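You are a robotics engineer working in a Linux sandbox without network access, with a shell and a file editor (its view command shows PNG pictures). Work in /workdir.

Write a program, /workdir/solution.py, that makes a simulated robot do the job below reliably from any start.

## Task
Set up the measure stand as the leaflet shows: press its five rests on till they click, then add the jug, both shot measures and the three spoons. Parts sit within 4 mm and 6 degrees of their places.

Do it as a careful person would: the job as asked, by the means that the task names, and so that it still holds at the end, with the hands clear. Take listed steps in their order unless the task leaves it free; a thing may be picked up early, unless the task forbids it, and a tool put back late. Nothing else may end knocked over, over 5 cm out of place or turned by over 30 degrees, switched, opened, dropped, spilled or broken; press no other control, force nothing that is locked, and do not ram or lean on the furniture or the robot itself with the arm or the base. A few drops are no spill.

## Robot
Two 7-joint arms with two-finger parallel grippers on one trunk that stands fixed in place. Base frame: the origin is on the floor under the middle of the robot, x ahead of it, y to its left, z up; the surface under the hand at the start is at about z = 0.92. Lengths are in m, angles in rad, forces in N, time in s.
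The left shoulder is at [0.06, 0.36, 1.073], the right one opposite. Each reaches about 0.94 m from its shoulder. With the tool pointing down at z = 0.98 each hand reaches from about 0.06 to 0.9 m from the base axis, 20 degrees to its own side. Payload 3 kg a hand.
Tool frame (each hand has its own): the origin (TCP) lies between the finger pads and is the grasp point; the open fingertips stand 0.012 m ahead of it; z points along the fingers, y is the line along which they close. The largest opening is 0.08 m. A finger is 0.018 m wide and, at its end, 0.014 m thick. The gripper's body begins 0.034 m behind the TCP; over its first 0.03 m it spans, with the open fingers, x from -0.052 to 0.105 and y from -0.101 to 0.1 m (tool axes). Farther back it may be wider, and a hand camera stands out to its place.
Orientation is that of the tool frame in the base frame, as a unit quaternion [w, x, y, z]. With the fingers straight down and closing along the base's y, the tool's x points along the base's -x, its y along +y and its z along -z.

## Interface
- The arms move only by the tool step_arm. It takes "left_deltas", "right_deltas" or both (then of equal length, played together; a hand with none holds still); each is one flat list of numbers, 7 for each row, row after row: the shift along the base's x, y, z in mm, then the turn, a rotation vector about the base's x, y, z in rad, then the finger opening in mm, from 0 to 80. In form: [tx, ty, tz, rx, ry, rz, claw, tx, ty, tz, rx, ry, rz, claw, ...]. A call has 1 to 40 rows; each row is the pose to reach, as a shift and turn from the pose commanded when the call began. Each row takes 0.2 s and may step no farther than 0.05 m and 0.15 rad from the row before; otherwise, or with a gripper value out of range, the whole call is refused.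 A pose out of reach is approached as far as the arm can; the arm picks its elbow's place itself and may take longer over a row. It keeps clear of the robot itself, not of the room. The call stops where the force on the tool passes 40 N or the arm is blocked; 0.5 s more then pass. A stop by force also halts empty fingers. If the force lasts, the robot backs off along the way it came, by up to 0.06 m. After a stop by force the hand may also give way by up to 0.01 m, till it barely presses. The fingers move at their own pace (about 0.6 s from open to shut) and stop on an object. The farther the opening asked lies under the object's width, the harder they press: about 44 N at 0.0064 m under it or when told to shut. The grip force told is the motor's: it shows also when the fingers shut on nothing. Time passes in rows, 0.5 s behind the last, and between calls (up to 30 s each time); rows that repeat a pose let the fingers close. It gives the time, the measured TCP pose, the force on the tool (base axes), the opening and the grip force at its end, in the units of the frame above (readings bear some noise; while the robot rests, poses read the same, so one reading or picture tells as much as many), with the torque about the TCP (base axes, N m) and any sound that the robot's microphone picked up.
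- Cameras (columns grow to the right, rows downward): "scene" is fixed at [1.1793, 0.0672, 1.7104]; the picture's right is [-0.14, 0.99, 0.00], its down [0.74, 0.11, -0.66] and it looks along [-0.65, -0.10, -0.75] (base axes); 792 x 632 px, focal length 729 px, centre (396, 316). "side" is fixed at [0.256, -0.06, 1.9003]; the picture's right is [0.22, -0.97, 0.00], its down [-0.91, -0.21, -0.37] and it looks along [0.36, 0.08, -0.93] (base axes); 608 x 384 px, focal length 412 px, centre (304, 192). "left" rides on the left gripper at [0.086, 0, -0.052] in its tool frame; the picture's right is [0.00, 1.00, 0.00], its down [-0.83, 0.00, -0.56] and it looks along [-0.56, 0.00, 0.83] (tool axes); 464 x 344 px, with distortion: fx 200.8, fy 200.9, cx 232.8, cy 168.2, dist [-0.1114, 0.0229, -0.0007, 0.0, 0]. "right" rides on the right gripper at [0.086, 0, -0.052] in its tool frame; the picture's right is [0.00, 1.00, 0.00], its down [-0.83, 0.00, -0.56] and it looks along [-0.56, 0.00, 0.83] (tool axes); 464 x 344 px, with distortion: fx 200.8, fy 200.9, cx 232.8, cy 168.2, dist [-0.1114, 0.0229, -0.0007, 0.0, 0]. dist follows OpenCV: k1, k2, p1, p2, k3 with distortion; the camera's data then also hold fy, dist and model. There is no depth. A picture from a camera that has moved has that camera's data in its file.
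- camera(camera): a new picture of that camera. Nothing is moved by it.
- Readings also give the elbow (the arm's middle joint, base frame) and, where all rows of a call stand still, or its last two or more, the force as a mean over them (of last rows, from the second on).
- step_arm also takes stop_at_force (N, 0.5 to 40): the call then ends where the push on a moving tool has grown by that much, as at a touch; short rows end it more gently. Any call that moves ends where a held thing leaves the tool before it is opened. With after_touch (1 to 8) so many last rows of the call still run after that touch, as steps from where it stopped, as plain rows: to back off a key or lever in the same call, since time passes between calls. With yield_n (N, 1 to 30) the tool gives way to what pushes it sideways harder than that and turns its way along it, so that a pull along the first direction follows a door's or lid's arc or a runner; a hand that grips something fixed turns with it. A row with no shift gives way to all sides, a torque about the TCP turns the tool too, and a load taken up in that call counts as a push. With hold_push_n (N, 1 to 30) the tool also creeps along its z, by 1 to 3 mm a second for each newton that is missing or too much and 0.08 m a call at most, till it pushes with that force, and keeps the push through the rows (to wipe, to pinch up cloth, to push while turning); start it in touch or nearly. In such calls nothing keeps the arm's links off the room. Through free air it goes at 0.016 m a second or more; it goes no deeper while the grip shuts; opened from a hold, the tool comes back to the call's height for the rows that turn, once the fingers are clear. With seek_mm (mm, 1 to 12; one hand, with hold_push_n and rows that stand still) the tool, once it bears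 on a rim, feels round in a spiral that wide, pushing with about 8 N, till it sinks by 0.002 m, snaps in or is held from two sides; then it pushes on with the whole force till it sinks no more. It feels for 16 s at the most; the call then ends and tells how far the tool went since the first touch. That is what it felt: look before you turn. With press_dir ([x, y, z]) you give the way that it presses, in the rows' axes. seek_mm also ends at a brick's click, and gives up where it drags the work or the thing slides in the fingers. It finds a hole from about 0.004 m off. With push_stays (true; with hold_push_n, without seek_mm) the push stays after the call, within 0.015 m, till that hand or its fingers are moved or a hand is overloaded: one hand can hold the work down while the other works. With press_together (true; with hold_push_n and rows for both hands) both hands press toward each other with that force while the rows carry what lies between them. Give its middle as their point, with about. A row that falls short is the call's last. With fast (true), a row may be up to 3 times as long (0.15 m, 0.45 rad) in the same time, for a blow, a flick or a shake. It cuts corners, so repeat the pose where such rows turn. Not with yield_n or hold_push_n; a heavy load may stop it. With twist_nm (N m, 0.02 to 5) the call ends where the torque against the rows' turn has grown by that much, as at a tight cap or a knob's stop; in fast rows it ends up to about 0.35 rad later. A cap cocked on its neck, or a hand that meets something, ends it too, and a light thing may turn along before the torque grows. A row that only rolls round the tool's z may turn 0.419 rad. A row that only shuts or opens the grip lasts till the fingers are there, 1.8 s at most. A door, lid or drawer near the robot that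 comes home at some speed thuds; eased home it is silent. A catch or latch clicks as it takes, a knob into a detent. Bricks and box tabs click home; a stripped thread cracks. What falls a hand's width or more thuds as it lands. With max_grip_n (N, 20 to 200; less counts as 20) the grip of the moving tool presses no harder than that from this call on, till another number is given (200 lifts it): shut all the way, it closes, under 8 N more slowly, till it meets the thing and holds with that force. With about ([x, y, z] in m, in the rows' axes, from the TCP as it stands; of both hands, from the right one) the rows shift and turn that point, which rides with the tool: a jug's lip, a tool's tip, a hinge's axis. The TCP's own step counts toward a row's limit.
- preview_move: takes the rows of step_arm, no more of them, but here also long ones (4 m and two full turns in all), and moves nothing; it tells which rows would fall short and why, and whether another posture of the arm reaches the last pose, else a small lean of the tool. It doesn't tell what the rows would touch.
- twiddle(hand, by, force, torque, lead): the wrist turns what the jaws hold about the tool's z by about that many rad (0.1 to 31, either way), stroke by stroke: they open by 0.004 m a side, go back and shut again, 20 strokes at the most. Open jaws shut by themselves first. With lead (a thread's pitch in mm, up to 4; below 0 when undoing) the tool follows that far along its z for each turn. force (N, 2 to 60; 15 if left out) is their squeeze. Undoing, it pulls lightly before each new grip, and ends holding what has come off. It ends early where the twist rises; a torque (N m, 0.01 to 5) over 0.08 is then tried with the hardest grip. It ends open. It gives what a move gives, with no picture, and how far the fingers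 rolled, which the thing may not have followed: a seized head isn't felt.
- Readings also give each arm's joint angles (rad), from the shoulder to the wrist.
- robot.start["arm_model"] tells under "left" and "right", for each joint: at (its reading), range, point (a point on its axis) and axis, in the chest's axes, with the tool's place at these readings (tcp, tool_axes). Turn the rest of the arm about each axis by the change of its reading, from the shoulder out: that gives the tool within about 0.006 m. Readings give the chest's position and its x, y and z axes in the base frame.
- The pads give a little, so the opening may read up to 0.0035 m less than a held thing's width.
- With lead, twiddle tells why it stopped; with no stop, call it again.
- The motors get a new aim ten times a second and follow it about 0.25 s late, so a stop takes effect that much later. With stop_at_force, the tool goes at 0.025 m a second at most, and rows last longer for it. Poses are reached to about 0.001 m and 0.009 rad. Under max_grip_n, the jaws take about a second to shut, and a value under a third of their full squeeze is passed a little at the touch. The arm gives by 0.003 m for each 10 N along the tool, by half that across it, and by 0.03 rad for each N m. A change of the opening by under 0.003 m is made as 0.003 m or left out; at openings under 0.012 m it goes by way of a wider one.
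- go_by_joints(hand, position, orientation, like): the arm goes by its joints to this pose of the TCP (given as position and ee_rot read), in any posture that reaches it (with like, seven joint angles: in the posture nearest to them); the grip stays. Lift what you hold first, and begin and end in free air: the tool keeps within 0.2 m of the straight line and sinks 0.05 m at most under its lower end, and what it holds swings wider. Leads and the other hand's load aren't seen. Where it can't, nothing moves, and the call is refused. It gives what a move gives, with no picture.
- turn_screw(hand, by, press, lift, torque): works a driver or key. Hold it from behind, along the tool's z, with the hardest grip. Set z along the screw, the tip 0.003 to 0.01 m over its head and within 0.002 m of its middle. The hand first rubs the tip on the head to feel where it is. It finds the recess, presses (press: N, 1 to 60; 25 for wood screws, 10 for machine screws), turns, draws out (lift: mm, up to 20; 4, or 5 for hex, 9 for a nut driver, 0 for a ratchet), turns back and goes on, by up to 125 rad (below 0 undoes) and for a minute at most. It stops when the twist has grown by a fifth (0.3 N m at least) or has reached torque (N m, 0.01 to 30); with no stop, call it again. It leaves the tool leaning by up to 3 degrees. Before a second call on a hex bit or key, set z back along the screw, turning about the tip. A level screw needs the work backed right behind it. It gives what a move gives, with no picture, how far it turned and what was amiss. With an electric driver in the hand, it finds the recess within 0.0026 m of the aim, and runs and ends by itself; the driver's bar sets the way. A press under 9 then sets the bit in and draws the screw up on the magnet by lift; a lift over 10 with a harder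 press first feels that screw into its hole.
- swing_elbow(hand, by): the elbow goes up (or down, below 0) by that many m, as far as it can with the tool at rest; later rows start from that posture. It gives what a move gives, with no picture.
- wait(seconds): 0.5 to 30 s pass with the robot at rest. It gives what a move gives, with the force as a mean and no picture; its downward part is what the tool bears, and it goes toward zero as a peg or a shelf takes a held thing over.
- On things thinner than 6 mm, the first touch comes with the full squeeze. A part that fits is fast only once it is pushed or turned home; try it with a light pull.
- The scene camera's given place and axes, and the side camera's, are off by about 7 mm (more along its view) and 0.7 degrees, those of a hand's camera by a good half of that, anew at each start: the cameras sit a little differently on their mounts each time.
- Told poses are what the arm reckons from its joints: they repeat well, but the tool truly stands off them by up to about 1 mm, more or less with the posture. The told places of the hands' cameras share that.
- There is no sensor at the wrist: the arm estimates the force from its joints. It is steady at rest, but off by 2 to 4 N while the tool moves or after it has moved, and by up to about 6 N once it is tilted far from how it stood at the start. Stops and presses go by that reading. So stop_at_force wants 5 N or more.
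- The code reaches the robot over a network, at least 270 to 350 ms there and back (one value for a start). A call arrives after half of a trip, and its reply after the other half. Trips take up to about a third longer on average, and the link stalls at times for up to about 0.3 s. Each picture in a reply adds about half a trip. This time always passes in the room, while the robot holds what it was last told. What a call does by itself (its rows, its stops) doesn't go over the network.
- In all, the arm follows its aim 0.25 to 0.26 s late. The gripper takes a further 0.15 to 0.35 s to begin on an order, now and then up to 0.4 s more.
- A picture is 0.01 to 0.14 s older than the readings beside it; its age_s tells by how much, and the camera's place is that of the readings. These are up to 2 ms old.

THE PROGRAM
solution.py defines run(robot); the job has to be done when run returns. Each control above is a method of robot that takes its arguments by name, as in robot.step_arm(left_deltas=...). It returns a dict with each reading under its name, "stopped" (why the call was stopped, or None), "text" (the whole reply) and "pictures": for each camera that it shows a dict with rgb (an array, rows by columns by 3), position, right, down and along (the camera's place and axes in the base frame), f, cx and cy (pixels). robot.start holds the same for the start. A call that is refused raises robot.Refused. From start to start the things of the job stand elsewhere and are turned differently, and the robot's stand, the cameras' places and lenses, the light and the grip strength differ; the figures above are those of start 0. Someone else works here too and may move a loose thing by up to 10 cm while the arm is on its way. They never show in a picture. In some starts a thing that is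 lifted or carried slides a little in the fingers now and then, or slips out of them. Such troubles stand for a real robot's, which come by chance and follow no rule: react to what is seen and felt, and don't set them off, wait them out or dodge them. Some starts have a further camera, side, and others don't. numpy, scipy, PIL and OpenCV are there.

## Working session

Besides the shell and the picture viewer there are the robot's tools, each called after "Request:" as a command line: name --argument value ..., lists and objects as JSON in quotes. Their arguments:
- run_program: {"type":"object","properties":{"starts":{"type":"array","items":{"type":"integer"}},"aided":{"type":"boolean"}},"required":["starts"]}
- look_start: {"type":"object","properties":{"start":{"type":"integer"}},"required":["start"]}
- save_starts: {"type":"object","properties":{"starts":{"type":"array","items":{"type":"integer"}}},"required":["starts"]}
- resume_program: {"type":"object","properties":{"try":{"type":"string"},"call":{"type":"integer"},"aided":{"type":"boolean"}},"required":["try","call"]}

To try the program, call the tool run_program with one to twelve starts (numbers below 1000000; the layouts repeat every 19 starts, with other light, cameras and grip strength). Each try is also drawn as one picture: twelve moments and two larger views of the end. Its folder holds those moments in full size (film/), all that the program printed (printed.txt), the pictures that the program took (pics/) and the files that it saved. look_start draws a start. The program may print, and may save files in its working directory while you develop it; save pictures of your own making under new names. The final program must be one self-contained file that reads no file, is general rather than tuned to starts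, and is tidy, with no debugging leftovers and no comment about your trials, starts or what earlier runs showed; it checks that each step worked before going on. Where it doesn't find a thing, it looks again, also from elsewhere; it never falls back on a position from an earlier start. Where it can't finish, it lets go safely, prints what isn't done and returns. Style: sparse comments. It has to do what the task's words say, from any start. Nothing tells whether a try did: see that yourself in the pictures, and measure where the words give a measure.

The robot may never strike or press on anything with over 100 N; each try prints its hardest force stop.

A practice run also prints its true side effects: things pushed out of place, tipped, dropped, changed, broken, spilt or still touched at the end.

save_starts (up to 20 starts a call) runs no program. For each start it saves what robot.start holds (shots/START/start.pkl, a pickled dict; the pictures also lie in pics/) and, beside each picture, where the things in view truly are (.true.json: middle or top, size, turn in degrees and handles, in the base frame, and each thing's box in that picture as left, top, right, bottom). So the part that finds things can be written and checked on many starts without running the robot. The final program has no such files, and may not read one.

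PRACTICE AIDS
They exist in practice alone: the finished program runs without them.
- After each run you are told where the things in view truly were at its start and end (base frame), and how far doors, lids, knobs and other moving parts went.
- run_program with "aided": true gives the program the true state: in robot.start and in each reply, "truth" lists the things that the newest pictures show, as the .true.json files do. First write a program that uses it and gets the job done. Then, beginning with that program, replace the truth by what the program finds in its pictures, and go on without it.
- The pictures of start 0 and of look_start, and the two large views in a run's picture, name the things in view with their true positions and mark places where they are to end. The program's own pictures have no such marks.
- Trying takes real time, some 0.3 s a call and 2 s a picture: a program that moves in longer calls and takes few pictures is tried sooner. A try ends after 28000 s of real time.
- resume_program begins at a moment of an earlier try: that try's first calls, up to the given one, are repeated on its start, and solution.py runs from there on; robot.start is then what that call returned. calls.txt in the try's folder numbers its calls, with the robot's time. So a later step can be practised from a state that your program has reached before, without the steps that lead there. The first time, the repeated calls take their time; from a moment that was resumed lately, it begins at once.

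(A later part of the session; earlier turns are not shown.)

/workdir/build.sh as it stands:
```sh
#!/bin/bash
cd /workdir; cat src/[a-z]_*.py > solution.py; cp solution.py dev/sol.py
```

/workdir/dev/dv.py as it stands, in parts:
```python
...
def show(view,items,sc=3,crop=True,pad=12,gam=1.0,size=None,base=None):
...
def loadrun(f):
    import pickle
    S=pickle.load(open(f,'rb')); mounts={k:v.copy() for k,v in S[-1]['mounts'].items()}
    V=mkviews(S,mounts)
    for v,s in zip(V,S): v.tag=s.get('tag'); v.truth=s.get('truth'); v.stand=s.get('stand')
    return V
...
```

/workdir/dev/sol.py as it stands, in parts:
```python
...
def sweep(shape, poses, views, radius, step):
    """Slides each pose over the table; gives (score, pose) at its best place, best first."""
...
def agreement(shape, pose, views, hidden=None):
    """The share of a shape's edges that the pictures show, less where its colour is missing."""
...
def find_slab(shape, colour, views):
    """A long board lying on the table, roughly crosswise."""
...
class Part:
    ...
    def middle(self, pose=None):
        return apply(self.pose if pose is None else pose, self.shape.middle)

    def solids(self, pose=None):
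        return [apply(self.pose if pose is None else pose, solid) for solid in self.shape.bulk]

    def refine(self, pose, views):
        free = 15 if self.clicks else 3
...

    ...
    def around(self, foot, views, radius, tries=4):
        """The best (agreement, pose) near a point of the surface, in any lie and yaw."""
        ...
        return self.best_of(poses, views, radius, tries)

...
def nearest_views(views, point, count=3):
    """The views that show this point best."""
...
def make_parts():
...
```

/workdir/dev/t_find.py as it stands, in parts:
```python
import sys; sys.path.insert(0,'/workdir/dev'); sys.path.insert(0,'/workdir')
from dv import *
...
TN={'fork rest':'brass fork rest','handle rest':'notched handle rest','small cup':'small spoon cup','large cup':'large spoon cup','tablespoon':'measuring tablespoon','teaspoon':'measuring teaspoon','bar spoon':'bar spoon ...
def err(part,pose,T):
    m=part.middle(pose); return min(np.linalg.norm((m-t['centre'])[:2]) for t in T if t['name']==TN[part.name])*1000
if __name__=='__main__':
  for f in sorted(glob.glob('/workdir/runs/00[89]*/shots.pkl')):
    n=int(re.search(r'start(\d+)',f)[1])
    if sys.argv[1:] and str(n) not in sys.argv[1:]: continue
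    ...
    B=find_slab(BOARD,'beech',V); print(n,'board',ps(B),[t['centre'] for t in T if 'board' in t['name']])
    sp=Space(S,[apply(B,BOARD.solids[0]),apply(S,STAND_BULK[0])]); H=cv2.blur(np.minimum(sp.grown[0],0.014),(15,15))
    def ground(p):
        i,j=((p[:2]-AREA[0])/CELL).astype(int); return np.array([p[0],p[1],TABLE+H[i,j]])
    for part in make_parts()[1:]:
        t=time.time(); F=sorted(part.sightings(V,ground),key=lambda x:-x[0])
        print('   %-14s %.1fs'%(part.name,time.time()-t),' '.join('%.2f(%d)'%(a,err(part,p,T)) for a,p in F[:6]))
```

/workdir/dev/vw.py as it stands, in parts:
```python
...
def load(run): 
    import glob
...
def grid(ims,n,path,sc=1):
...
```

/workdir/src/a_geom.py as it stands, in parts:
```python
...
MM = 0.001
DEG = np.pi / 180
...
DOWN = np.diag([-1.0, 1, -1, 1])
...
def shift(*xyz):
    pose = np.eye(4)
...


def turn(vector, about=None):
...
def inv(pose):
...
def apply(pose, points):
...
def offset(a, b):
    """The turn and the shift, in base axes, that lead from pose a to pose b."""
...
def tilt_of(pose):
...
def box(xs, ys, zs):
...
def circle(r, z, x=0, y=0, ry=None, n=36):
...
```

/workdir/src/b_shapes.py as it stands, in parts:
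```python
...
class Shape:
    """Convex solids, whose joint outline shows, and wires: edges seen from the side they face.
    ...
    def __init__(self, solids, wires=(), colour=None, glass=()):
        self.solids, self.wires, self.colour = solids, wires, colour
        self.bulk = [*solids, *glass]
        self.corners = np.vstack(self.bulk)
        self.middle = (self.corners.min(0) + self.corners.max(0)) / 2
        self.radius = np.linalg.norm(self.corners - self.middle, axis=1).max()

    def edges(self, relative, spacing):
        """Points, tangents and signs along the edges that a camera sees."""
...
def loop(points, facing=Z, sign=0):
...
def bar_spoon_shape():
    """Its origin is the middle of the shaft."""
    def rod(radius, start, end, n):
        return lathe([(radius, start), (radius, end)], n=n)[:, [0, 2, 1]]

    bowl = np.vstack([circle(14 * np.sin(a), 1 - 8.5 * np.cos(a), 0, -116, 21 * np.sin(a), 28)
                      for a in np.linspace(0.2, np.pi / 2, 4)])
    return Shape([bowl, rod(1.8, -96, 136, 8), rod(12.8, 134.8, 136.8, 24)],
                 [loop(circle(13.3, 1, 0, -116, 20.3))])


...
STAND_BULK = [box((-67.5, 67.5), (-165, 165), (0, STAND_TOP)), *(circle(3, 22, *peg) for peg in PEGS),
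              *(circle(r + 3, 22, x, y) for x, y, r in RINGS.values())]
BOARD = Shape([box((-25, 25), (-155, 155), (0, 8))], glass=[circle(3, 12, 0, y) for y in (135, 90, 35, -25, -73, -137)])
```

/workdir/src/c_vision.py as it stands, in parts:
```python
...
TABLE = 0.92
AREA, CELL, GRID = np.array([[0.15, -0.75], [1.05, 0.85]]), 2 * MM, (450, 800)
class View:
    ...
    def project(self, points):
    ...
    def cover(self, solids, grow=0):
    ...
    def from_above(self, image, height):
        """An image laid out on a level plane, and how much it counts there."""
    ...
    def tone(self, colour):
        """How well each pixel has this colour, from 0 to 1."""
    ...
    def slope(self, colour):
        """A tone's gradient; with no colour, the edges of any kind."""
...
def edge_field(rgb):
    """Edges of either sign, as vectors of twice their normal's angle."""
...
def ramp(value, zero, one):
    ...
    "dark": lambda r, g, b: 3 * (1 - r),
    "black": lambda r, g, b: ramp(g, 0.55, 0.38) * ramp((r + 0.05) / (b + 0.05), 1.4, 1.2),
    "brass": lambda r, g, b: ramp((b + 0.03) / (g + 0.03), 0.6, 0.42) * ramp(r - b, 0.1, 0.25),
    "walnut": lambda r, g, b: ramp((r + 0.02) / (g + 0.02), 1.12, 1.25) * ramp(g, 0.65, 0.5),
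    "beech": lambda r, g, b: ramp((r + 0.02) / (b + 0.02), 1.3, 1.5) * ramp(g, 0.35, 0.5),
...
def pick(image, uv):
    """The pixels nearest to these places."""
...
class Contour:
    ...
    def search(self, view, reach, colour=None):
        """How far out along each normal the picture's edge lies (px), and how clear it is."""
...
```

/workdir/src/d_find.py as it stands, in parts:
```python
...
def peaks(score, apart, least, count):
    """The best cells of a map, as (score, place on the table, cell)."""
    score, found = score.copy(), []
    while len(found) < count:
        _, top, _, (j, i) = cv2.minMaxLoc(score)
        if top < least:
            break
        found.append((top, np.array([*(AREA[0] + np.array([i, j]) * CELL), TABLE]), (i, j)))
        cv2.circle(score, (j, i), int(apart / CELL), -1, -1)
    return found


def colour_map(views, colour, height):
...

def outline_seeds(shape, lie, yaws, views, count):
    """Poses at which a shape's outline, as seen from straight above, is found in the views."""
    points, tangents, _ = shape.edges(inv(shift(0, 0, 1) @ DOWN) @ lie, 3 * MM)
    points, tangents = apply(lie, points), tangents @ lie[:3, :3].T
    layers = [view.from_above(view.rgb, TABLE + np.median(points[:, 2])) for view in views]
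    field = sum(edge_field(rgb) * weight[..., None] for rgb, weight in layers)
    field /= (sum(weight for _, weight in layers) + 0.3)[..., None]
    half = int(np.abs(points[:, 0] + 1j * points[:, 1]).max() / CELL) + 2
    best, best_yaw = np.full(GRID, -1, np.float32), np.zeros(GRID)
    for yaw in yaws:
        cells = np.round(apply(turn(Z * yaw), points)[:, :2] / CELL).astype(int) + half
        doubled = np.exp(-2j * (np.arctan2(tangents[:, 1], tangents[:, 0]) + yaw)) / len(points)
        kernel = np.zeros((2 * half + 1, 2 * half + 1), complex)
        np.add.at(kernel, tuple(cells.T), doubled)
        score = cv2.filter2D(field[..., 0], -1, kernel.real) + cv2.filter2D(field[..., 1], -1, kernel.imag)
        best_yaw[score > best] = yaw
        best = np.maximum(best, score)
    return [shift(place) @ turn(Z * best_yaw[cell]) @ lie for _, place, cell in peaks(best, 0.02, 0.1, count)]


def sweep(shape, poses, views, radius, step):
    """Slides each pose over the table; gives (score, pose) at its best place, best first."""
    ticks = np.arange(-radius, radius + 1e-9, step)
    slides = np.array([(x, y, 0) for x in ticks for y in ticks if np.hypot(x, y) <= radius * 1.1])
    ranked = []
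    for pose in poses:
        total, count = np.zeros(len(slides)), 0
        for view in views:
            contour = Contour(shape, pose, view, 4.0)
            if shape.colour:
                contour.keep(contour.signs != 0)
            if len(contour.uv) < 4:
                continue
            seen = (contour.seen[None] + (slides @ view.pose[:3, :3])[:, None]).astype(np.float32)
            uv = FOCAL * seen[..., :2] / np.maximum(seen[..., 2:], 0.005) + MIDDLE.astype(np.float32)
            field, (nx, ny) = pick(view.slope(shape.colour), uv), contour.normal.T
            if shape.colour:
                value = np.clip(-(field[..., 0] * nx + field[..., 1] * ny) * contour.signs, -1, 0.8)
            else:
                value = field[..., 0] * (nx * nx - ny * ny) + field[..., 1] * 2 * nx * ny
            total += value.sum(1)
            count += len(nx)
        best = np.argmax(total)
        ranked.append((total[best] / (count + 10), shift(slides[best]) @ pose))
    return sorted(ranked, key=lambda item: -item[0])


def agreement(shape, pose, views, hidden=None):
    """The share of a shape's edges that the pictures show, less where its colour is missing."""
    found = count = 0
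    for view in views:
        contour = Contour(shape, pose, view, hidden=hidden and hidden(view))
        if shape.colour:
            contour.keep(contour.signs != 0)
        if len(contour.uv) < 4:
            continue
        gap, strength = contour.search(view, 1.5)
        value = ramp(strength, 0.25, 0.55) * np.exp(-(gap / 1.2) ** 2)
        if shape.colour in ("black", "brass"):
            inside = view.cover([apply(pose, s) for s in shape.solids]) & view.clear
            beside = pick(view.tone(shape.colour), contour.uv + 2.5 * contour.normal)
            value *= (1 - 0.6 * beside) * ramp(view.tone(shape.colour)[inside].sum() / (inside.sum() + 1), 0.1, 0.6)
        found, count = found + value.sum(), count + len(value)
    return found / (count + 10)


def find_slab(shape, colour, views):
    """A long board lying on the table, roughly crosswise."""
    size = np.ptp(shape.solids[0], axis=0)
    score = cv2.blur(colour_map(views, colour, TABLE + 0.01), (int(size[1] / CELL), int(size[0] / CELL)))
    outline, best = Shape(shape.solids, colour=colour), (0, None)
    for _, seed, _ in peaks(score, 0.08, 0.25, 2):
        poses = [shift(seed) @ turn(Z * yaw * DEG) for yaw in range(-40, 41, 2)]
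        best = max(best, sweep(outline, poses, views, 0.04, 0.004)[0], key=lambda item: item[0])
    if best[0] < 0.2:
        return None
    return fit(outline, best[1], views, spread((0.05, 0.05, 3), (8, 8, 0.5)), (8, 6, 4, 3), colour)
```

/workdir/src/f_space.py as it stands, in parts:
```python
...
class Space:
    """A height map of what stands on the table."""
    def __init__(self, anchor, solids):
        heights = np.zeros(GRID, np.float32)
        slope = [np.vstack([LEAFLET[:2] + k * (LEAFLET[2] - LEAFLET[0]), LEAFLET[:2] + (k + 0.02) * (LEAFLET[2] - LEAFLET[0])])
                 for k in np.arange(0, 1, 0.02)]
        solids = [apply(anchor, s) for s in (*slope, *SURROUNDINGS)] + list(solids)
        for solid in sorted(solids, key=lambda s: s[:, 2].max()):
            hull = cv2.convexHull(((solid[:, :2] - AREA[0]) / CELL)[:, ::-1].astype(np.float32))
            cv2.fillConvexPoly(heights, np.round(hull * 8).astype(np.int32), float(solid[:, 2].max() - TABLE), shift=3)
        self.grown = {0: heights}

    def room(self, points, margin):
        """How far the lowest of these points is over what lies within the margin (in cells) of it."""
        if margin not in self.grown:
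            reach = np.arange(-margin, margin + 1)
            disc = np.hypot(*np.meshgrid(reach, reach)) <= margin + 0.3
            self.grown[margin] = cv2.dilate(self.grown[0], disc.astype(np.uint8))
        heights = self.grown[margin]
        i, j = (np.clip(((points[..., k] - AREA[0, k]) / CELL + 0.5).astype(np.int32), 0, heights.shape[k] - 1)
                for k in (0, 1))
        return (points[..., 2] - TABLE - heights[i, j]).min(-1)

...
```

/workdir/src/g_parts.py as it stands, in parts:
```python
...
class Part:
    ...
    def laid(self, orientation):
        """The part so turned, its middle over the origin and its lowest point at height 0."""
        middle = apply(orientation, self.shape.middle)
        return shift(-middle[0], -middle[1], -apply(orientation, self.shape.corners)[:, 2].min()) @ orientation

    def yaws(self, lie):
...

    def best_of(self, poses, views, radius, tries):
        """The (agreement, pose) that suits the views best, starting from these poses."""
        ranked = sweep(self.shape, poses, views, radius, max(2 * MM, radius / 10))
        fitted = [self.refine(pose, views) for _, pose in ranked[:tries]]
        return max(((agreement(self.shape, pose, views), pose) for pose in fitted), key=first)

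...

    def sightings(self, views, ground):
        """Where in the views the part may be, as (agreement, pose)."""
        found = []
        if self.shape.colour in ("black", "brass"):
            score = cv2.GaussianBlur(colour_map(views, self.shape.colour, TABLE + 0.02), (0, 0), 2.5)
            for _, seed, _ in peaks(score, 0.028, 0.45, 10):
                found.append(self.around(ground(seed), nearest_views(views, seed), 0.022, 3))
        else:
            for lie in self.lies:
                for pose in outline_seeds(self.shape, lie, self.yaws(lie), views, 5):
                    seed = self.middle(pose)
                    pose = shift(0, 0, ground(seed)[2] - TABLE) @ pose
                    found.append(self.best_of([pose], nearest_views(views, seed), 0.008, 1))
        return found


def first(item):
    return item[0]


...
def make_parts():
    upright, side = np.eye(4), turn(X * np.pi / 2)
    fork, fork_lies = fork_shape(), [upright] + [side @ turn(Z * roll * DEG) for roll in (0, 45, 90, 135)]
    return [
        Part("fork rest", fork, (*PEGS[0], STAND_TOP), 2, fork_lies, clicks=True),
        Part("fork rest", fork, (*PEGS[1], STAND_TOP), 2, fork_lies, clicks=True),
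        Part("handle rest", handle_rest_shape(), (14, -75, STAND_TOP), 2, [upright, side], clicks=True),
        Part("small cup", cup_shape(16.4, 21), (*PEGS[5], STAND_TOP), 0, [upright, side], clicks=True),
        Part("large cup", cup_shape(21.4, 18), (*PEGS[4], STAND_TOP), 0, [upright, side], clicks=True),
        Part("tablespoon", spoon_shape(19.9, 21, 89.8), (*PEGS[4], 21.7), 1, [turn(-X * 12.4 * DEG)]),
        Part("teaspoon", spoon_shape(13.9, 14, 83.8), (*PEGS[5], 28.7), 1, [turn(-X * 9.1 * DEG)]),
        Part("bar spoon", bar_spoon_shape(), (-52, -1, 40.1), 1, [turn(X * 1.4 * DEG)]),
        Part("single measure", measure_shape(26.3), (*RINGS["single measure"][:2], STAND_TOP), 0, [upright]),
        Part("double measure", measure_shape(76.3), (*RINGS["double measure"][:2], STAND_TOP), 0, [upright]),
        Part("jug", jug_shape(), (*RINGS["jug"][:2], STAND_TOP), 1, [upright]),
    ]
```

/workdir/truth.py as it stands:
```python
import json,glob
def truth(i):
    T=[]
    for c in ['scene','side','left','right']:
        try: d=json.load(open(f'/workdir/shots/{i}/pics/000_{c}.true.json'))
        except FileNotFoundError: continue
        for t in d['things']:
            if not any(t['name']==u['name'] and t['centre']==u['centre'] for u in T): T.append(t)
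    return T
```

```bash
cd /workdir && export OMP_NUM_THREADS=1 && python3 - <<'E'
p='src/d_find.py'; s=open(p).read()
s=s.replace("def outline_seeds(shape, lie, yaws, views, count):","def outline_seeds(shape, lie, yaws, views, allowed, count):")
s=s.replace("peaks(best, 0.02, 0.1, count)","peaks(best * allowed, 0.02, 0.1, count)")
s=s.replace("    field /= (sum(weight for _, weight in layers) + 0.3)[..., None]","    field *= (allowed / (sum(weight for _, weight in layers) + 0.3))[..., None]")
open(p,'w').write(s)
p='src/g_parts.py'; s=open(p).read()
s=s.replace("def sightings(self, views, ground):","def sightings(self, views, ground, allowed):")
s=s.replace("peaks(score, 0.028, 0.45, 10)","peaks(score * allowed, 0.028, 0.4, 10)").replace("self.yaws(lie), views, 5)","self.yaws(lie), views, allowed, 5)")
open(p,'w').write(s)
p='dev/t_find.py'; s=open(p).read()
s=s.replace("part.sightings(V,ground)","part.sightings(V,ground,sp.grown[0]<0.0145)")
open(p,'w').write(s)
E
./build.sh; python3 dev/t_find.py 33 34 > /tmp/o1 & python3 dev/t_find.py 19 23 > /tmp/o2; wait; cat /tmp/o1 /tmp/o2
```

```text
33 board [463.7 -74.5 917. ] yaw 0.1 tilt 0.0 [[0.462, -0.075, 0.926]]
   fork rest      0.6s 0.52(0)
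   handle rest    5.2s 0.74(0) 0.74(0) 0.39(10) 0.18(794) 0.17(368) 0.13(91)
   small cup      1.0s 0.54(0) 0.38(571) 0.36(95) 0.34(107) 0.34(107) 0.31(61)
   large cup      1.2s 0.69(1) 0.37(122) 0.35(529) 0.34(93) 0.33(93) 0.28(61)
   tablespoon     2.1s 0.38(225) 0.34(233) 0.33(285) 0.32(557) 0.29(501)
   teaspoon       2.1s 0.60(1) 0.42(144) 0.31(241) 0.27(181) 0.21(381)
   bar spoon      5.3s 0.50(22) 0.42(25) 0.35(58) 0.35(123) 0.35(46)
   single measure 0.4s 0.71(0) 0.44(309) 0.44(531) 0.38(256) 0.35(569)
   double measure 0.4s 0.62(0) 0.27(149) 0.24(194) 0.24(239) 0.17(233)
   jug            4.3s 0.65(6) 0.38(24) 0.34(32) 0.34(39) 0.12(376)
34 board [ 512.6 -224.9  918.1] yaw -0.1 tilt 0.0 [[0.512, -0.225, 0.926]]
   fork rest      0.9s 0.71(0) 0.69(0)
   handle rest    5.3s 0.53(0) 0.53(0) 0.46(369) 0.44(343) 0.28(17) 0.27(38)
   small cup      1.1s 0.77(0) 0.40(78) 0.36(462) 0.35(267) 0.32(117) 0.27(115)
   large cup      1.2s 0.69(0) 0.58(0) 0.31(40) 0.30(302) 0.27(71) 0.26(319)
   tablespoon     2.0s 0.43(517) 0.36(439) 0.34(373) 0.34(443) 0.30(384)
   teaspoon       2.0s 0.73(0) 0.39(69) 0.33(492) 0.25(564) 0.20(489)
   bar spoon      5.0s 0.39(17) 0.38(46) 0.37(116) 0.35(123) 0.33(138)
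   single measure 0.3s 0.81(0) 0.53(91) 0.43(538) 0.32(459) 0.22(609)
   double measure 0.4s 0.81(0) 0.27(187) 0.26(149) 0.23(227) 0.22(272)
   jug            4.8s 0.69(7) 0.48(41) 0.46(24) 0.43(35) 0.39(23)
23 board [ 563.4 -174.7  917.6] yaw 0.1 tilt 0.0 [[0.562, -0.175, 0.926]]
   fork rest      1.0s 0.50(0) 0.29(8)
   handle rest    5.8s 0.85(0) 0.85(0) 0.46(319) 0.41(8) 0.38(317) 0.19(734)
   small cup      1.1s 0.81(0) 0.43(472) 0.41(92) 0.41(92) 0.33(86) 0.31(98)
   large cup      1.3s 0.74(0) 0.35(163) 0.28(95) 0.27(409) 0.25(250) 0.24(284)
   tablespoon     2.1s 0.65(6) 0.46(247) 0.40(240) 0.38(301) 0.37(293)
   teaspoon       2.0s 0.72(0) 0.65(128) 0.32(217) 0.31(195) 0.27(265)
   bar spoon      5.2s 0.48(30) 0.37(46) 0.33(32) 0.31(40) 0.29(67)
   single measure 0.4s 0.85(0) 0.52(407) 0.44(282) 0.43(242) 0.32(467)
   double measure 0.4s 0.73(0) 0.28(160) 0.28(218) 0.24(250) 0.23(286)
   jug            4.4s 0.63(7) 0.41(38) 0.40(23) 0.37(39) 0.34(32)
19 board [ 559.  -310.4  917.9] yaw -2.6 tilt 0.0 [[0.56, -0.285, 0.926]]
   fork rest      0.9s 0.81(1) 0.77(1)
   handle rest    5.1s 0.86(0) 0.86(0) 0.49(290) 0.46(292) 0.45(5) 0.44(280)
   small cup      1.0s 0.86(0) 0.42(68) 0.41(68) 0.40(60) 0.40(524) 0.34(78)
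   large cup      1.2s 0.86(0) 0.34(121) 0.34(120) 0.30(255) 0.29(276) 0.28(282)
   tablespoon     2.1s 0.59(3) 0.34(439) 0.33(463) 0.32(405) 0.31(393)
   teaspoon       2.0s 0.70(0) 0.49(113) 0.27(512) 0.25(331) 0.23(434)
   bar spoon      5.1s 0.46(129) 0.42(37) 0.42(34) 0.40(160) 0.39(64)
   single measure 0.4s 0.80(1) 0.55(140) 0.50(473) 0.40(520) 0.25(580)
   double measure 0.4s 0.59(0) 0.32(149) 0.32(190) 0.31(225) 0.28(112)
   jug            4.7s 0.71(6) 0.47(39) 0.42(29) 0.41(21) 0.38(32)
```

```bash
cd /workdir && export OMP_NUM_THREADS=1 && python3 - <<'E'
import sys; sys.path.insert(0,'dev'); sys.path.insert(0,'.')
from dv import *
from truth import truth
ims=[]
def crop(v,c,r=0.03,sz=150,base=None):
    uv=v.project(np.array(c)); d=np.linalg.norm(apply(inv(v.pose),c)[2]); k=int(r*200/d)
    im=v.rgb*0.85 if base is None else np.dstack([base]*3)
    im=cv2.getRectSubPix(im.astype('f'),(2*k,2*k),tuple(map(float,uv)))
    return (np.clip(cv2.resize(im,(sz,sz),interpolation=cv2.INTER_CUBIC),0,1)*255).astype('uint8')
for r,n in (('008_start33',14),('008_start23',4)):
    A=loadrun(f'runs/{r}/shots.pkl'); V=[v for v in A if v.tag=='survey']
    for t in truth(n):
        if 'fork' in t['name']:
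            for v in nearest_views(V,np.array(t['centre']),2): ims+= [crop(v,t['centre']),crop(v,t['centre'],base=v.tone('brass'))]
for r,n in (('008_start33',14),('009_start34',15)):
    A=loadrun(f'runs/{r}/shots.pkl'); V=[v for v in A if v.tag=='survey']
    for t in truth(n):
        if 'tablesp' in t['name']:
            for v in nearest_views(V,np.array(t['centre']),2): ims+= [crop(v,t['centre'],0.07),crop(v,t['centre'],0.07,base=np.linalg.norm(v.slope(None),axis=2))]
for r,n in (('008_start33',14),('009_start34',15)):
    A=loadrun(f'runs/{r}/shots.pkl'); V=[v for v in A if v.tag=='survey']
    for t in truth(n):
        if 'bar sp' in t['name']:
            for v in nearest_views(V,np.array(t['centre']),2): ims+= [crop(v,t['centre'],0.15),crop(v,t['centre'],0.15,base=np.linalg.norm(v.slope(None),axis=2))]
grid(ims,8,'v/a.png')
E
```

```text
(no output)
```

View /workdir/v/a.png

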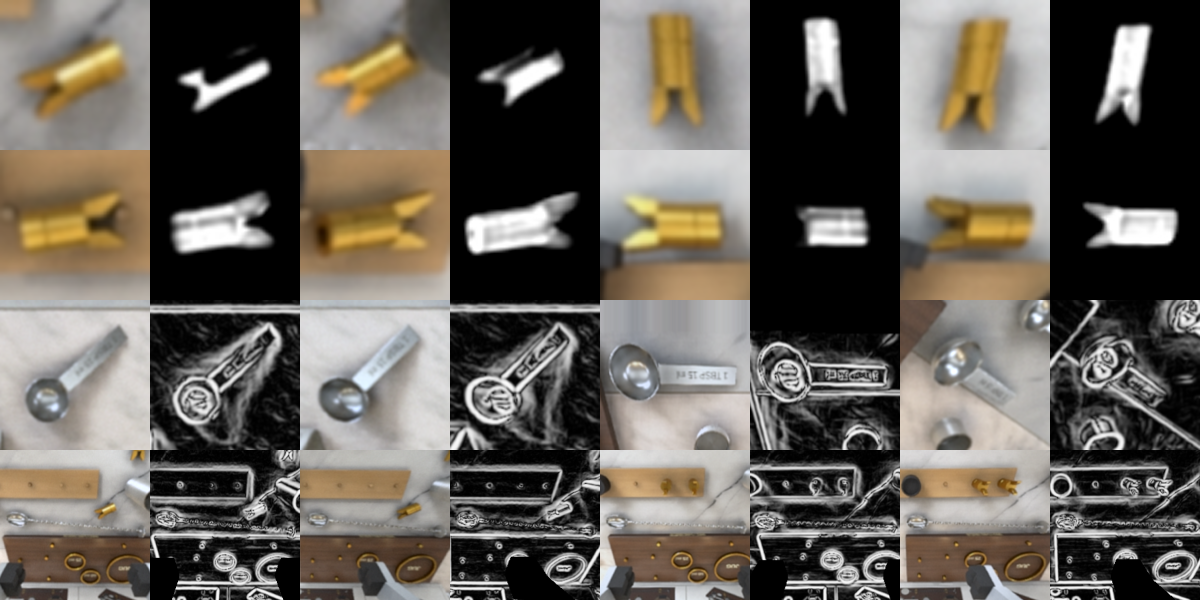

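```bash
cd /workdir && export OMP_NUM_THREADS=1 && cat > dev/t_close.py <<'E'
import sys; sys.path.insert(0,'/workdir/dev'); sys.path.insert(0,'/workdir')
from t_find import *
import pickle
def one(f):
    n=int(re.search(r'start(\d+)',f)[1]); A=loadrun(f); out=[]; line='%d '%n
    P={TN[p.name]:p for p in make_parts()}
    C=[v for v in A if v.truth]
    for i in range(0,len(C),3):
        V=C[i:i+3]; t=V[0].truth; part=P[t['name']]
        if len(sys.argv)>1 and not any(k in part.name for k in sys.argv[1:]): continue
        foot=np.array([*t['centre'][:2],TABLE+(0.006 if part.clicks else 0)])
        a,p=part.around(foot,V,0.012 if part.clicks else 0.03)
        e=(part.middle(p)-t['centre'])*1000
        line+='%s %.2f(%d,%d,%d t%d) '%(part.name[:2],a,*e.round(),round(tilt_of(p)/DEG-t['tilt']))
        out.append((f,A.index(V[0]),part.name,p,a))
    print(line,flush=True); return out
if __name__=='__main__':
    from multiprocessing import Pool
    R=sum(Pool(2).map(one,sorted(glob.glob('/workdir/runs/00[89]*/shots.pkl'))),[])
    if len(sys.argv)==1: pickle.dump(R,open('/workdir/dev/close.pkl','wb'))
E
time python3 dev/t_close.py
```

```text
23 do 0.81(-1,1,0 t0) te 0.73(-1,0,1 t0) si 0.79(0,1,0 t1) ta 0.73(0,0,0 t0) ju 0.76(-6,-4,1 t1) ha 0.86(0,-1,0 t0) fo 0.29(-4,0,6 t8) sm 0.89(1,0,-1 t1) la 0.87(1,-1,-1 t1) ba 0.42(28,10,-2 t1) fo 0.68(1,-1,1 t0) 
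19 ta 0.69(0,-1,-1 t1) te 0.72(0,0,1 t0) si 0.82(0,-1,1 t0) ju 0.73(-5,3,0 t0) ha 0.83(-1,1,-1 t-2) sm 0.89(0,1,-1 t2) la 0.87(-1,1,-1 t2) fo 0.78(-1,1,0 t0) ba 0.34(32,11,-2 t2) fo 0.77(-1,1,0 t0) do 0.77(-1,0,-1 t0) 
33 ba 0.50(27,-5,-2 t0) fo 0.65(0,0,1 t0) fo 0.53(2,0,2 t1) do 0.71(0,0,0 t1) si 0.71(0,0,0 t1) te 0.65(0,0,0 t-1) ta 0.71(0,-1,-1 t1) ju 0.67(6,4,0 t0) ha 0.82(1,0,-1 t0) sm 0.42(0,0,-1 t-19) la 0.42(2,0,-1 t-10) 
20 fo 0.43(-3,1,4 t6) do 0.79(-1,1,0 t0) te 0.73(-1,0,0 t0) ta 0.66(-1,0,-2 t0) si 0.82(-1,1,0 t0) ju 0.41(29,-7,-1 t2) ha 0.79(1,0,-1 t-3) sm 0.89(1,0,-1 t1) la 0.88(1,0,-1 t1) ba 0.43(27,10,-3 t1) fo 0.67(1,0,0 t-1) 
21 fo 0.85(-1,1,1 t0) do 0.81(0,1,0 t0) te 0.73(0,0,0 t1) ta 0.74(0,0,-1 t1) si 0.83(-1,1,0 t1) ju 0.75(5,-3,0 t0) ha 0.86(1,0,-1 t0) sm 0.43(0,1,0 t-21) la 0.84(1,0,0 t1) fo 0.79(1,0,0 t0) ba 0.41(27,-1,-2 t1) 
25 ba 0.54(29,-17,-3 t3) fo 0.76(0,1,2 t0) do 0.76(0,1,2 t1) ta 0.74(0,1,0 t1) te 0.64(-1,2,2 t0) si 0.76(0,1,2 t0) ju 0.69(-6,5,2 t0) ha 0.90(1,-1,0 t1) sm 0.88(0,-1,0 t1) la 0.87(1,-1,0 t1) fo 0.77(0,-1,1 t-1) 
27 ba 0.42(25,4,-2 t1) do 0.74(0,1,1 t0) ta 0.68(0,0,0 t0) te 0.65(0,0,1 t0) si 0.77(1,0,1 t1) ju 0.70(5,-5,0 t0) fo 0.81(0,2,1 t0) ha 0.87(0,1,0 t0) sm 0.90(-1,1,0 t1) la 0.89(-1,1,0 t1) fo 0.84(-1,1,0 t0) 
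24 do 0.78(1,0,0 t0) te 0.72(1,0,0 t1) ta 0.70(1,-1,-1 t1) si 0.78(1,-1,0 t1) ju 0.71(-6,0,1 t1) ha 0.81(-2,0,0 t4) fo 0.48(-5,-1,5 t-4) sm 0.88(-1,0,-1 t2) la 0.84(-1,0,-1 t1) ba 0.54(24,-1,-1 t1) fo 0.81(-1,0,0 t0) 
30 ta 0.69(-1,0,-1 t1) te 0.69(-1,1,1 t0) si 0.76(-1,0,0 t1) ju 0.67(7,-2,0 t0) ha 0.91(0,-1,1 t1) fo 0.43(1,1,6 t3) sm 0.90(1,-1,1 t1) la 0.87(1,-1,0 t2) fo 0.41(-1,-2,5 t-8) ba 0.49(31,-7,-2 t1) do 0.79(0,-1,1 t0) 
34 ta 0.74(0,0,0 t0) te 0.71(-1,0,2 t0) si 0.81(-1,0,1 t0) ju 0.73(7,1,1 t0) ha 0.85(0,0,0 t0) la 0.76(0,0,0 t2) sm 0.88(0,0,-1 t1) fo 0.81(0,1,0 t0) ba 0.53(25,2,-3 t1) fo 0.79(0,0,0 t0) do 0.76(0,1,0 t0) 
31 do 0.74(1,0,-1 t1) te 0.74(1,1,-1 t0) ta 0.66(1,1,-1 t0) si 0.79(1,1,0 t1) ju 0.64(-1,7,-1 t0) fo 0.32(-4,2,7 t-1) ha 0.91(-1,-1,0 t1) sm 0.91(0,-1,-1 t1) la 0.89(-1,0,-1 t1) ba 0.51(28,4,-3 t2) fo 0.82(-1,0,0 t0) 
36 te 0.74(0,0,0 t1) ta 0.75(0,0,-1 t1) si 0.80(1,0,0 t1) ju 0.74(5,5,0 t0) ha 0.87(-1,0,0 t0) sm 0.88(0,0,-1 t1) la 0.88(-1,0,0 t1) fo 0.75(-1,0,0 t-1) ba 0.57(27,-4,-2 t1) fo 0.64(-1,0,1 t-1) do 0.81(-1,0,0 t0) 
real	0m45.275s
user	1m28.480s
sys	0m0.833s
```

```bash
cd /workdir && export OMP_NUM_THREADS=1 && python3 - <<'E'
import sys; sys.path.insert(0,'dev'); sys.path.insert(0,'.')
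from t_find import *
import pickle
part=make_parts()[7]; ims=[]
for r in ('009_start19','009_start34','009_start25','008_start33'):
    V=[v for v in loadrun(f'runs/{r}/shots.pkl') if v.tag=='bar spoon']; t=V[0].truth
    p=shift(*t['centre'][:2],TABLE)@turn(Z*(t['yaw']+90)*DEG)@part.lies[0]
    q=part.refine(p,V); print(np.round(offset(p,q)*[57,57,57,1000,1000,1000],1),round(agreement(part.shape,q,V),2),round(sweep(part.shape,[q],V,0.001,0.001)[0][0],2))
    if len(ims)<4:
        for v in (V[0],V[2]): ims.append(show(v,[(Shape([circle(.1,0,0,-140),circle(.1,0,0,140)]),q)],size=(620,200),pad=28))
grid(ims,2,'v/a.png')
R=pickle.load(open('dev/close.pkl','rb')); import collections
D=collections.defaultdict(list); P={p.name:p for p in make_parts()}; last=None
for f,i,name,p,a in R:
    if f!=last: A=loadrun(f); last=f; B=find_slab(BOARD,'beech',[v for v in A if v.tag=='survey'])
    if a<0.6 or not P[name].clicks: continue
    for v in A[i:i+3]:
        m=cv2.erode(v.cover(P[name].solids(p)).astype('uint8'),np.ones((3,3)))>0; rgb=cv2.GaussianBlur(v.rgb,(0,0),0.7)
        D[P[name].shape.colour].append(rgb[m&v.clear])
        m=v.cover([apply(B,box((-20,20),(-140,140),(8,)))])&v.clear&(v.tone('black')<0.1)&~cv2.dilate((v.tone('brass')>0.5).astype('uint8'),np.ones((15,15))).astype(bool); D['beech'].append(rgb[m])
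        m=v.cover([apply(A[0].stand,box((-64,-30),(-160,-70),(14,)))])&v.clear; D['walnut'].append(rgb[m])
for k,v in D.items():
    r,g,b=np.vstack(v).T; pc=lambda x:np.round(np.percentile(x,[2,10,50,90,98]),2)
    print(k,'g',pc(g),'(g-b)/r',pc((g-b)/(r+0.05)),'b/g',pc((b+.03)/(g+.03)),'r/b',pc((r+.05)/(b+.05)),'(g-b)/g',pc((g-b)/(g+0.1)),'r/g',pc((r+.02)/(g+.02)))
E
```

```text
[-0.7  0.3  0.1 -0.8  1.5 -1. ] 0.66 0.2
[ 0.2  0.9  0.7 -0.7  0.3 -0.1] 0.63 0.24
[-0.4 -0.1 -0.1 -0.3  1.2  1.1] 0.68 0.25
[-0.1  0.4  0.  -0.5 -0.2  0.3] 0.64 0.26
black g [0.1  0.17 0.25 0.31 0.36] (g-b)/r [-0.08 -0.05 -0.    0.06  0.14] b/g [0.83 0.94 1.   1.05 1.08] r/b [0.9  0.94 1.02 1.13 1.34] (g-b)/g [-0.06 -0.04 -0.    0.05  0.13] r/g [0.95 0.98 1.02 1.07 1.16]
beech g [0.19 0.44 0.61 0.74 0.82] (g-b)/r [0.15 0.19 0.22 0.24 0.25] b/g [0.68 0.7  0.73 0.77 0.82] r/b [1.39 1.52 1.65 1.75 1.82] (g-b)/g [0.15 0.2  0.24 0.27 0.29] r/g [1.15 1.19 1.22 1.26 1.28]
walnut g [0.35 0.38 0.43 0.48 0.51] (g-b)/r [0.07 0.09 0.12 0.14 0.16] b/g [0.78 0.81 0.85 0.89 0.91] r/b [1.28 1.33 1.43 1.57 1.66] (g-b)/g [0.08 0.09 0.13 0.17 0.19] r/g [1.17 1.2  1.25 1.3  1.34]
brass g [0.27 0.34 0.49 0.74 0.95] (g-b)/r [0.27 0.35 0.43 0.47 0.49] b/g [0.24 0.32 0.41 0.54 0.67] r/b [1.71 2.24 3.03 4.05 5.19] (g-b)/g [0.3  0.41 0.52 0.58 0.63] r/g [1.12 1.23 1.34 1.49 1.55]
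```

View /workdir/v/a.png

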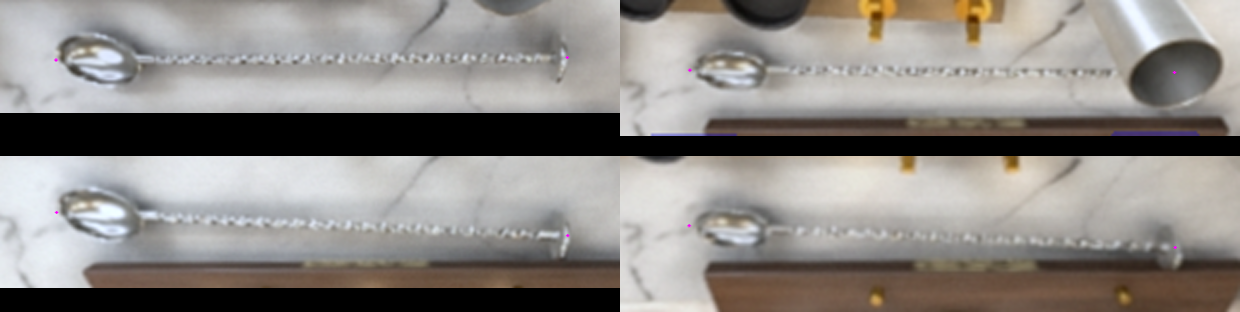

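```bash
cd /workdir && export OMP_NUM_THREADS=1 && python3 - <<'E'
p='src/c_vision.py'; s=open(p).read()
a=s.index('    "black": lambda'); b=s.index('    "walnut": lambda')
s=s[:a]+'''    "black": lambda r, g, b: ramp(g, 0.55, 0.38) * ramp((r + 0.05) / (b + 0.05), 1.33, 1.16),
    "brass": lambda r, g, b: ramp((g - b) / (r + 0.05), 0.255, 0.34) * ramp(r - b, 0.1, 0.2),
    "glitter": lambda r, g, b: ramp(np.sqrt(np.abs(cv2.cornerMinEigenVal(np.ascontiguousarray(g), 3))), 0.004, 0.02),
'''+s[b:]
open(p,'w').write(s)
p='src/b_shapes.py'; s=open(p).read()
s=s.replace("[loop(circle(13.3, 1, 0, -116, 20.3))])",'[loop(circle(13.3, 1, 0, -116, 20.3))], "glitter")')
s=s.replace('''        self.radius = np''','''        self.pivot = wires[0][0][1:].mean(0) if wires else self.middle
        self.radius = np''')
open(p,'w').write(s)
p='src/d_find.py'; s=open(p).read()
a=s.index('def outline_seeds'); b=s.index('def sweep(')
s=s[:a]+'''def outline_map(shape, lie, views):
    """Where a shape's rim, or else its outline from above, is found in the views."""
    if lie[2, 2] > 0.7:
        path = shape.wires[0][0]
        points, tangents = (path[1:] + path[:-1]) / 2, np.diff(path, axis=0)
    else:
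        points, tangents, _ = shape.edges(inv(shift(0, 0, 1) @ DOWN) @ lie, 3 * MM)
    points, tangents = apply(lie, points), tangents @ lie[:3, :3].T
    layers = [view.from_above(view.rgb, TABLE + np.median(points[:, 2])) for view in views]
    field = sum(edge_field(rgb) * weight[..., None] for rgb, weight in layers)
    field /= (sum(weight for _, weight in layers) + 0.3)[..., None]
    radii = np.hypot(points[:, 0], points[:, 1])
    half, best = int(radii.max() / CELL) + 2, np.zeros(GRID, np.float32)
    for yaw in np.arange(0, 2 * np.pi, 0.003 / np.clip(np.ptp(radii), 0.0001, 0.02)):
        cells = np.round(apply(turn(Z * yaw), points)[:, :2] / CELL).astype(int) + half
        doubled = np.exp(-2j * (np.arctan2(tangents[:, 1], tangents[:, 0]) + yaw)) / len(points)
        kernel = np.zeros((2 * half + 1, 2 * half + 1), complex)
        np.add.at(kernel, tuple(cells.T), doubled)
        best = np.maximum(best, cv2.filter2D(field[..., 0], -1, kernel.real) + cv2.filter2D(field[..., 1], -1, kernel.imag))
    return best


'''+s[b:]
s=s.replace("def sweep(shape, poses, views, radius, step):","def sweep(shape, poses, views, radius, step, levels=(0,)):")
s=s.replace("[(x, y, 0) for x in ticks for y in ticks if","[(x, y, z) for x in ticks for y in ticks for z in levels if")
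s=s.replace('''        if shape.colour in ("black", "brass"):
            inside''','''        if shape.colour == "glitter":
            value *= pick(view.tone("glitter"), contour.uv)
        if shape.colour in ("black", "brass"):
            inside''')
s=s.replace('''found.append((top, np.array([*(AREA[0] + np.array([i, j]) * CELL), TABLE]), (i, j)))''','''found.append(np.array([*(AREA[0] + np.array([i, j]) * CELL), TABLE]))''')
s=s.replace('''"""The best cells of a map, as (score, place on the table, cell)."""''','''"""The places on the table where a map is highest."""''').replace("for _, seed, _ in peaks(score, 0.08","for seed in peaks(score, 0.08")
s=s.replace("sweep(outline, poses, views, 0.04, 0.004)","sweep(outline, poses, views, 0.06, 0.004)")
open(p,'w').write(s)
p='src/g_parts.py'; s=open(p).read()
a=s.index('    def best_of('); b=s.index('def first(')
s=s[:a]+'''    def around(self, spot, views, ground, radius, tries=4):
        """The best (agreement, pose) near a spot, in any lie and yaw."""
        levels = ground.levels(spot)
        poses = [shift(*spot[:2], TABLE + levels[0]) @ turn(Z * yaw) @ lie for lie in self.lies for yaw in self.yaws(lie)]
        ranked = sweep(self.shape, poses, views, radius, max(2 * MM, radius / 8), levels - levels[0])
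        fitted = [self.refine(pose, views) for _, pose in ranked[:tries]]
        return max(((agreement(self.shape, pose, views), pose) for pose in fitted), key=first)

    def sightings(self, views, ground):
        """Where in the views the part may be, as (agreement, pose)."""
        if self.clicks:
            score = cv2.GaussianBlur(colour_map(views, self.shape.colour, TABLE + 0.02), (0, 0), 2.5)
            seeds, radius = peaks(score * (ground.heights < 0.03), 0.028, 0.4, 8), 0.022
        else:
            score = np.max([outline_map(self.shape, lie, views) for lie in self.lies], 0)
            seeds, radius = peaks(score * (ground.heights < 0.015), 0.02, 0.1, 6), 0.006
        return [self.around(seed, nearest_views(views, seed), ground, radius, 3) for seed in seeds]


'''+s[b:]
s=s.replace('''"""The part so turned, its middle over the origin and its lowest point at height 0."""
        middle = apply(orientation, self.shape.middle)
        return shift(-middle[0], -middle[1],''','''"""The part so turned, its pivot over the origin and its lowest point at height 0."""
        pivot = apply(orientation, self.shape.pivot)
        return shift(-pivot[0], -pivot[1],''')
s=s.replace("0, [upright, side], clicks=True)","0, [upright, turn(X * 22 * DEG), side], clicks=True)")
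open(p,'w').write(s)
p='src/f_space.py'; s=open(p).read()
s=s.replace('''        self.grown = {0: heights}
''','''        self.heights, self.grown = heights, {0: heights}

    def levels(self, spot):
        """The heights over the table at which something near this spot may rest."""
        i, j = np.clip((spot[:2] - AREA[0]) / CELL, 12, np.array(GRID) - 13).astype(int)
        near = np.minimum(self.heights[i - 12:i + 13, j - 12:j + 13], 0.022)
        return np.arange(near.min(), near.max() + 0.002, 0.004)
''').replace("cv2.dilate(self.grown[0],","cv2.dilate(self.heights,")
open(p,'w').write(s)
p='dev/t_find.py'; s=open(p).read()
a=s.index("    sp=Space(S,"); b=s.index("    for part in make")
s=s[:a]+"    sp=Space(S,[apply(B,BOARD.solids[0]),apply(S,STAND_BULK[0])])\n"+s[b:]
s=s.replace("part.sightings(V,ground,sp.grown[0]<0.0145)","part.sightings(V,sp)")
a=s.index("if __name__")
s=s[:a]+'''def one(f):
    n=int(re.search(r'start(\\d+)',f)[1])
    if sys.argv[1:] and str(n) not in sys.argv[1:]: return
    T=truth(n%19); A=loadrun(f); V=[v for v in A if v.tag=='survey']; S=A[0].stand
    B=find_slab(BOARD,'beech',V); line='%d B%s '%(n,[np.round((B[:2,3]-t['centre'][:2])*1000).tolist() for t in T if 'board' in t['name']])
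    sp=Space(S,[apply(B,BOARD.solids[0]),apply(S,STAND_BULK[0])]); t=time.time()
    for part in make_parts()[1:]:
        F=sorted(part.sightings(V,sp),key=lambda x:-x[0]); good=[a for a,p in F if err(part,p,T)<9]; bad=[a for a,p in F if err(part,p,T)>=9]
        line+='%s %s/%d '%(part.name[:2],','.join('%d'%(100*a) for a in good[:2 if 'fork' in part.name else 1]),100*max(bad+[0]))
    print(line,'%.0fs'%(time.time()-t),flush=True)
if __name__=='__main__':
    from multiprocessing import Pool
    Pool(2).map(one,sorted(glob.glob('/workdir/runs/00[89]*/shots.pkl')),1)
'''
open(p,'w').write(s)
p='dev/t_close.py'; s=open(p).read()
s=s.replace("    C=[v for v in A if v.truth]","    C=[v for v in A if v.truth]; S=A[0].stand; B=find_slab(BOARD,'beech',[v for v in A if v.tag=='survey']); sp=Space(S,[apply(B,BOARD.solids[0]),apply(S,STAND_BULK[0])])")
s=s.replace("        a,p=part.around(foot,V,0.012 if part.clicks else 0.03)","""        if not part.clicks:
            k=-1 if 'jug' in part.name else 1; R=turn(Z*(t['yaw']+90)*DEG); foot=foot+R[:3,:3]@(part.shape.pivot-part.shape.middle)*[1,1,0]
        a,p=part.around(foot,V,sp,0.012)""")
open(p,'w').write(s)
E
./build.sh; time python3 dev/t_find.py; python3 dev/t_close.py fork cup bar
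```

```text
23 B[[1.0, 0.0]] fo 57,46/27 ha 85/43 sm 80/53 la 71/33 ta 82/45 te 72/63 ba 54/23 si 84/69 do 72/27 ju 70/44  27s
33 B[[2.0, 0.0]] fo 65,65/21 ha 75/41 sm 53/44 la 73/37 ta 74/40 te 71/59 ba /16 si 71/57 do 61/29 ju 65/21  29s
19 B[[-1.0, -25.0]] fo 80,75/25 ha 85/50 sm 85/43 la 87/40 ta 72/47 te 70/49 ba 62/23 si 80/50 do 58/36 ju 71/30  30s
20 B[[1.0, -1.0]] fo 63,49/21 ha 67/45 sm 82/44 la 65/36 ta 81/43 te 67/64 ba 55/16 si 82/63 do 67/26 ju 67/28  30s
21 B[[2.0, 0.0]] fo 71,70/27 ha 83/42 sm 78/42 la 81/35 ta 76/49 te 69/67 ba 57/22 si 75/55 do 73/37 ju 67/26  29s
24 B[[0.0, -0.0]] fo 65,60/17 ha 85/45 sm 85/47 la 83/36 ta 75/46 te 79/50 ba 64/21 si 79/59 do 64/35 ju 65/32  29s
25 B[[1.0, -1.0]] fo 73,70/26 ha 86/50 sm 80/42 la 82/50 ta 72/45 te 74/48 ba 57/25 si 78/60 do 73/39 ju 64/23  30s
27 B[[0.0, 1.0]] fo 69,67/24 ha 86/44 sm 83/37 la 86/33 ta 69/49 te 75/51 ba /23 si 75/55 do 69/35 ju 63/30  31s
30 B[[2.0, 17.0]] fo 75,73/30 ha 92/52 sm 76/48 la 86/62 ta 68/52 te 69/54 ba 69/28 si 77/61 do 63/34 ju 63/24  32s
31 B[[-1.0, -27.0]] fo 74,58/25 ha 92/45 sm 86/45 la 88/54 ta 69/51 te 72/45 ba 71/38 si 71/56 do 66/38 ju 62/31  31s
34 B[[1.0, 0.0]] fo 71,70/24 ha 52/51 sm 77/41 la 67/32 ta 67/45 te 72/39 ba 47/19 si 80/53 do 80/26 ju 68/29  33s
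36 B[] fo 68,60/23 ha 85/45 sm 82/46 la 82/40 ta 73/53 te 73/57 ba 72/45 si 71/67 do 66/39 ju 74/31  33s
23 fo 0.74(0,0,1 t0) sm 0.89(1,0,-1 t2) la 0.88(1,-1,-1 t1) ba 0.58(1,-1,-2 t2) fo 0.67(1,-1,1 t0) 
19 sm 0.89(0,1,-1 t2) la 0.71(0,0,-1 t8) fo 0.78(-1,1,0 t0) ba 0.58(-1,1,-3 t1) fo 0.77(-1,1,0 t0) 
33 ba 0.56(-1,-1,-1 t2) fo 0.78(0,0,1 t-1) fo 0.78(0,0,1 t-1) sm 0.78(1,0,0 t1) la 0.78(1,0,-2 t1) 
20 fo 0.81(-1,1,1 t-1) sm 0.89(1,0,-1 t1) la 0.88(1,0,-1 t1) ba 0.60(0,0,0 t2) fo 0.66(1,0,0 t0) 
21 fo 0.85(-1,1,1 t0) sm 0.87(1,1,0 t0) la 0.84(1,0,0 t1) fo 0.79(1,0,0 t0) ba 0.62(1,1,-2 t1) 
25 ba 0.52(0,6,-1 t4) fo 0.75(0,1,2 t0) sm 0.88(0,-1,0 t1) la 0.87(1,-1,0 t1) fo 0.77(0,-1,1 t0) 
24 fo 0.69(-2,0,0 t1) sm 0.89(-1,0,-1 t2) la 0.85(-1,0,-1 t1) ba 0.66(0,0,-3 t1) fo 0.80(-1,0,0 t0) 
27 ba 0.53(0,0,-3 t2) fo 0.84(0,2,1 t0) sm 0.92(-1,1,0 t0) la 0.89(-1,1,0 t1) fo 0.84(-1,1,0 t0) 
30 fo 0.81(1,-1,1 t-1) sm 0.90(1,-1,1 t1) la 0.79(1,-1,0 t6) fo 0.76(0,-1,1 t0) ba 0.65(0,-1,-2 t4) 
34 la 0.76(0,0,0 t2) sm 0.88(0,0,-1 t1) fo 0.81(0,0,0 t1) ba 0.56(-1,0,-2 t3) fo 0.79(0,0,0 t0) 
31 fo 0.54(-2,1,0 t0) sm 0.91(0,-1,-1 t1) la 0.89(-1,0,-1 t1) ba 0.64(-2,0,-3 t5) fo 0.82(-1,0,0 t0) 
36 sm 0.88(0,0,-1 t1) la 0.88(-1,0,0 t1) fo 0.74(-1,0,0 t-1) ba 0.66(-1,2,-3 t3) fo 0.73(-1,0,1 t1) 
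real	3m19.576s
user	6m30.258s
sys	0m5.015s
```

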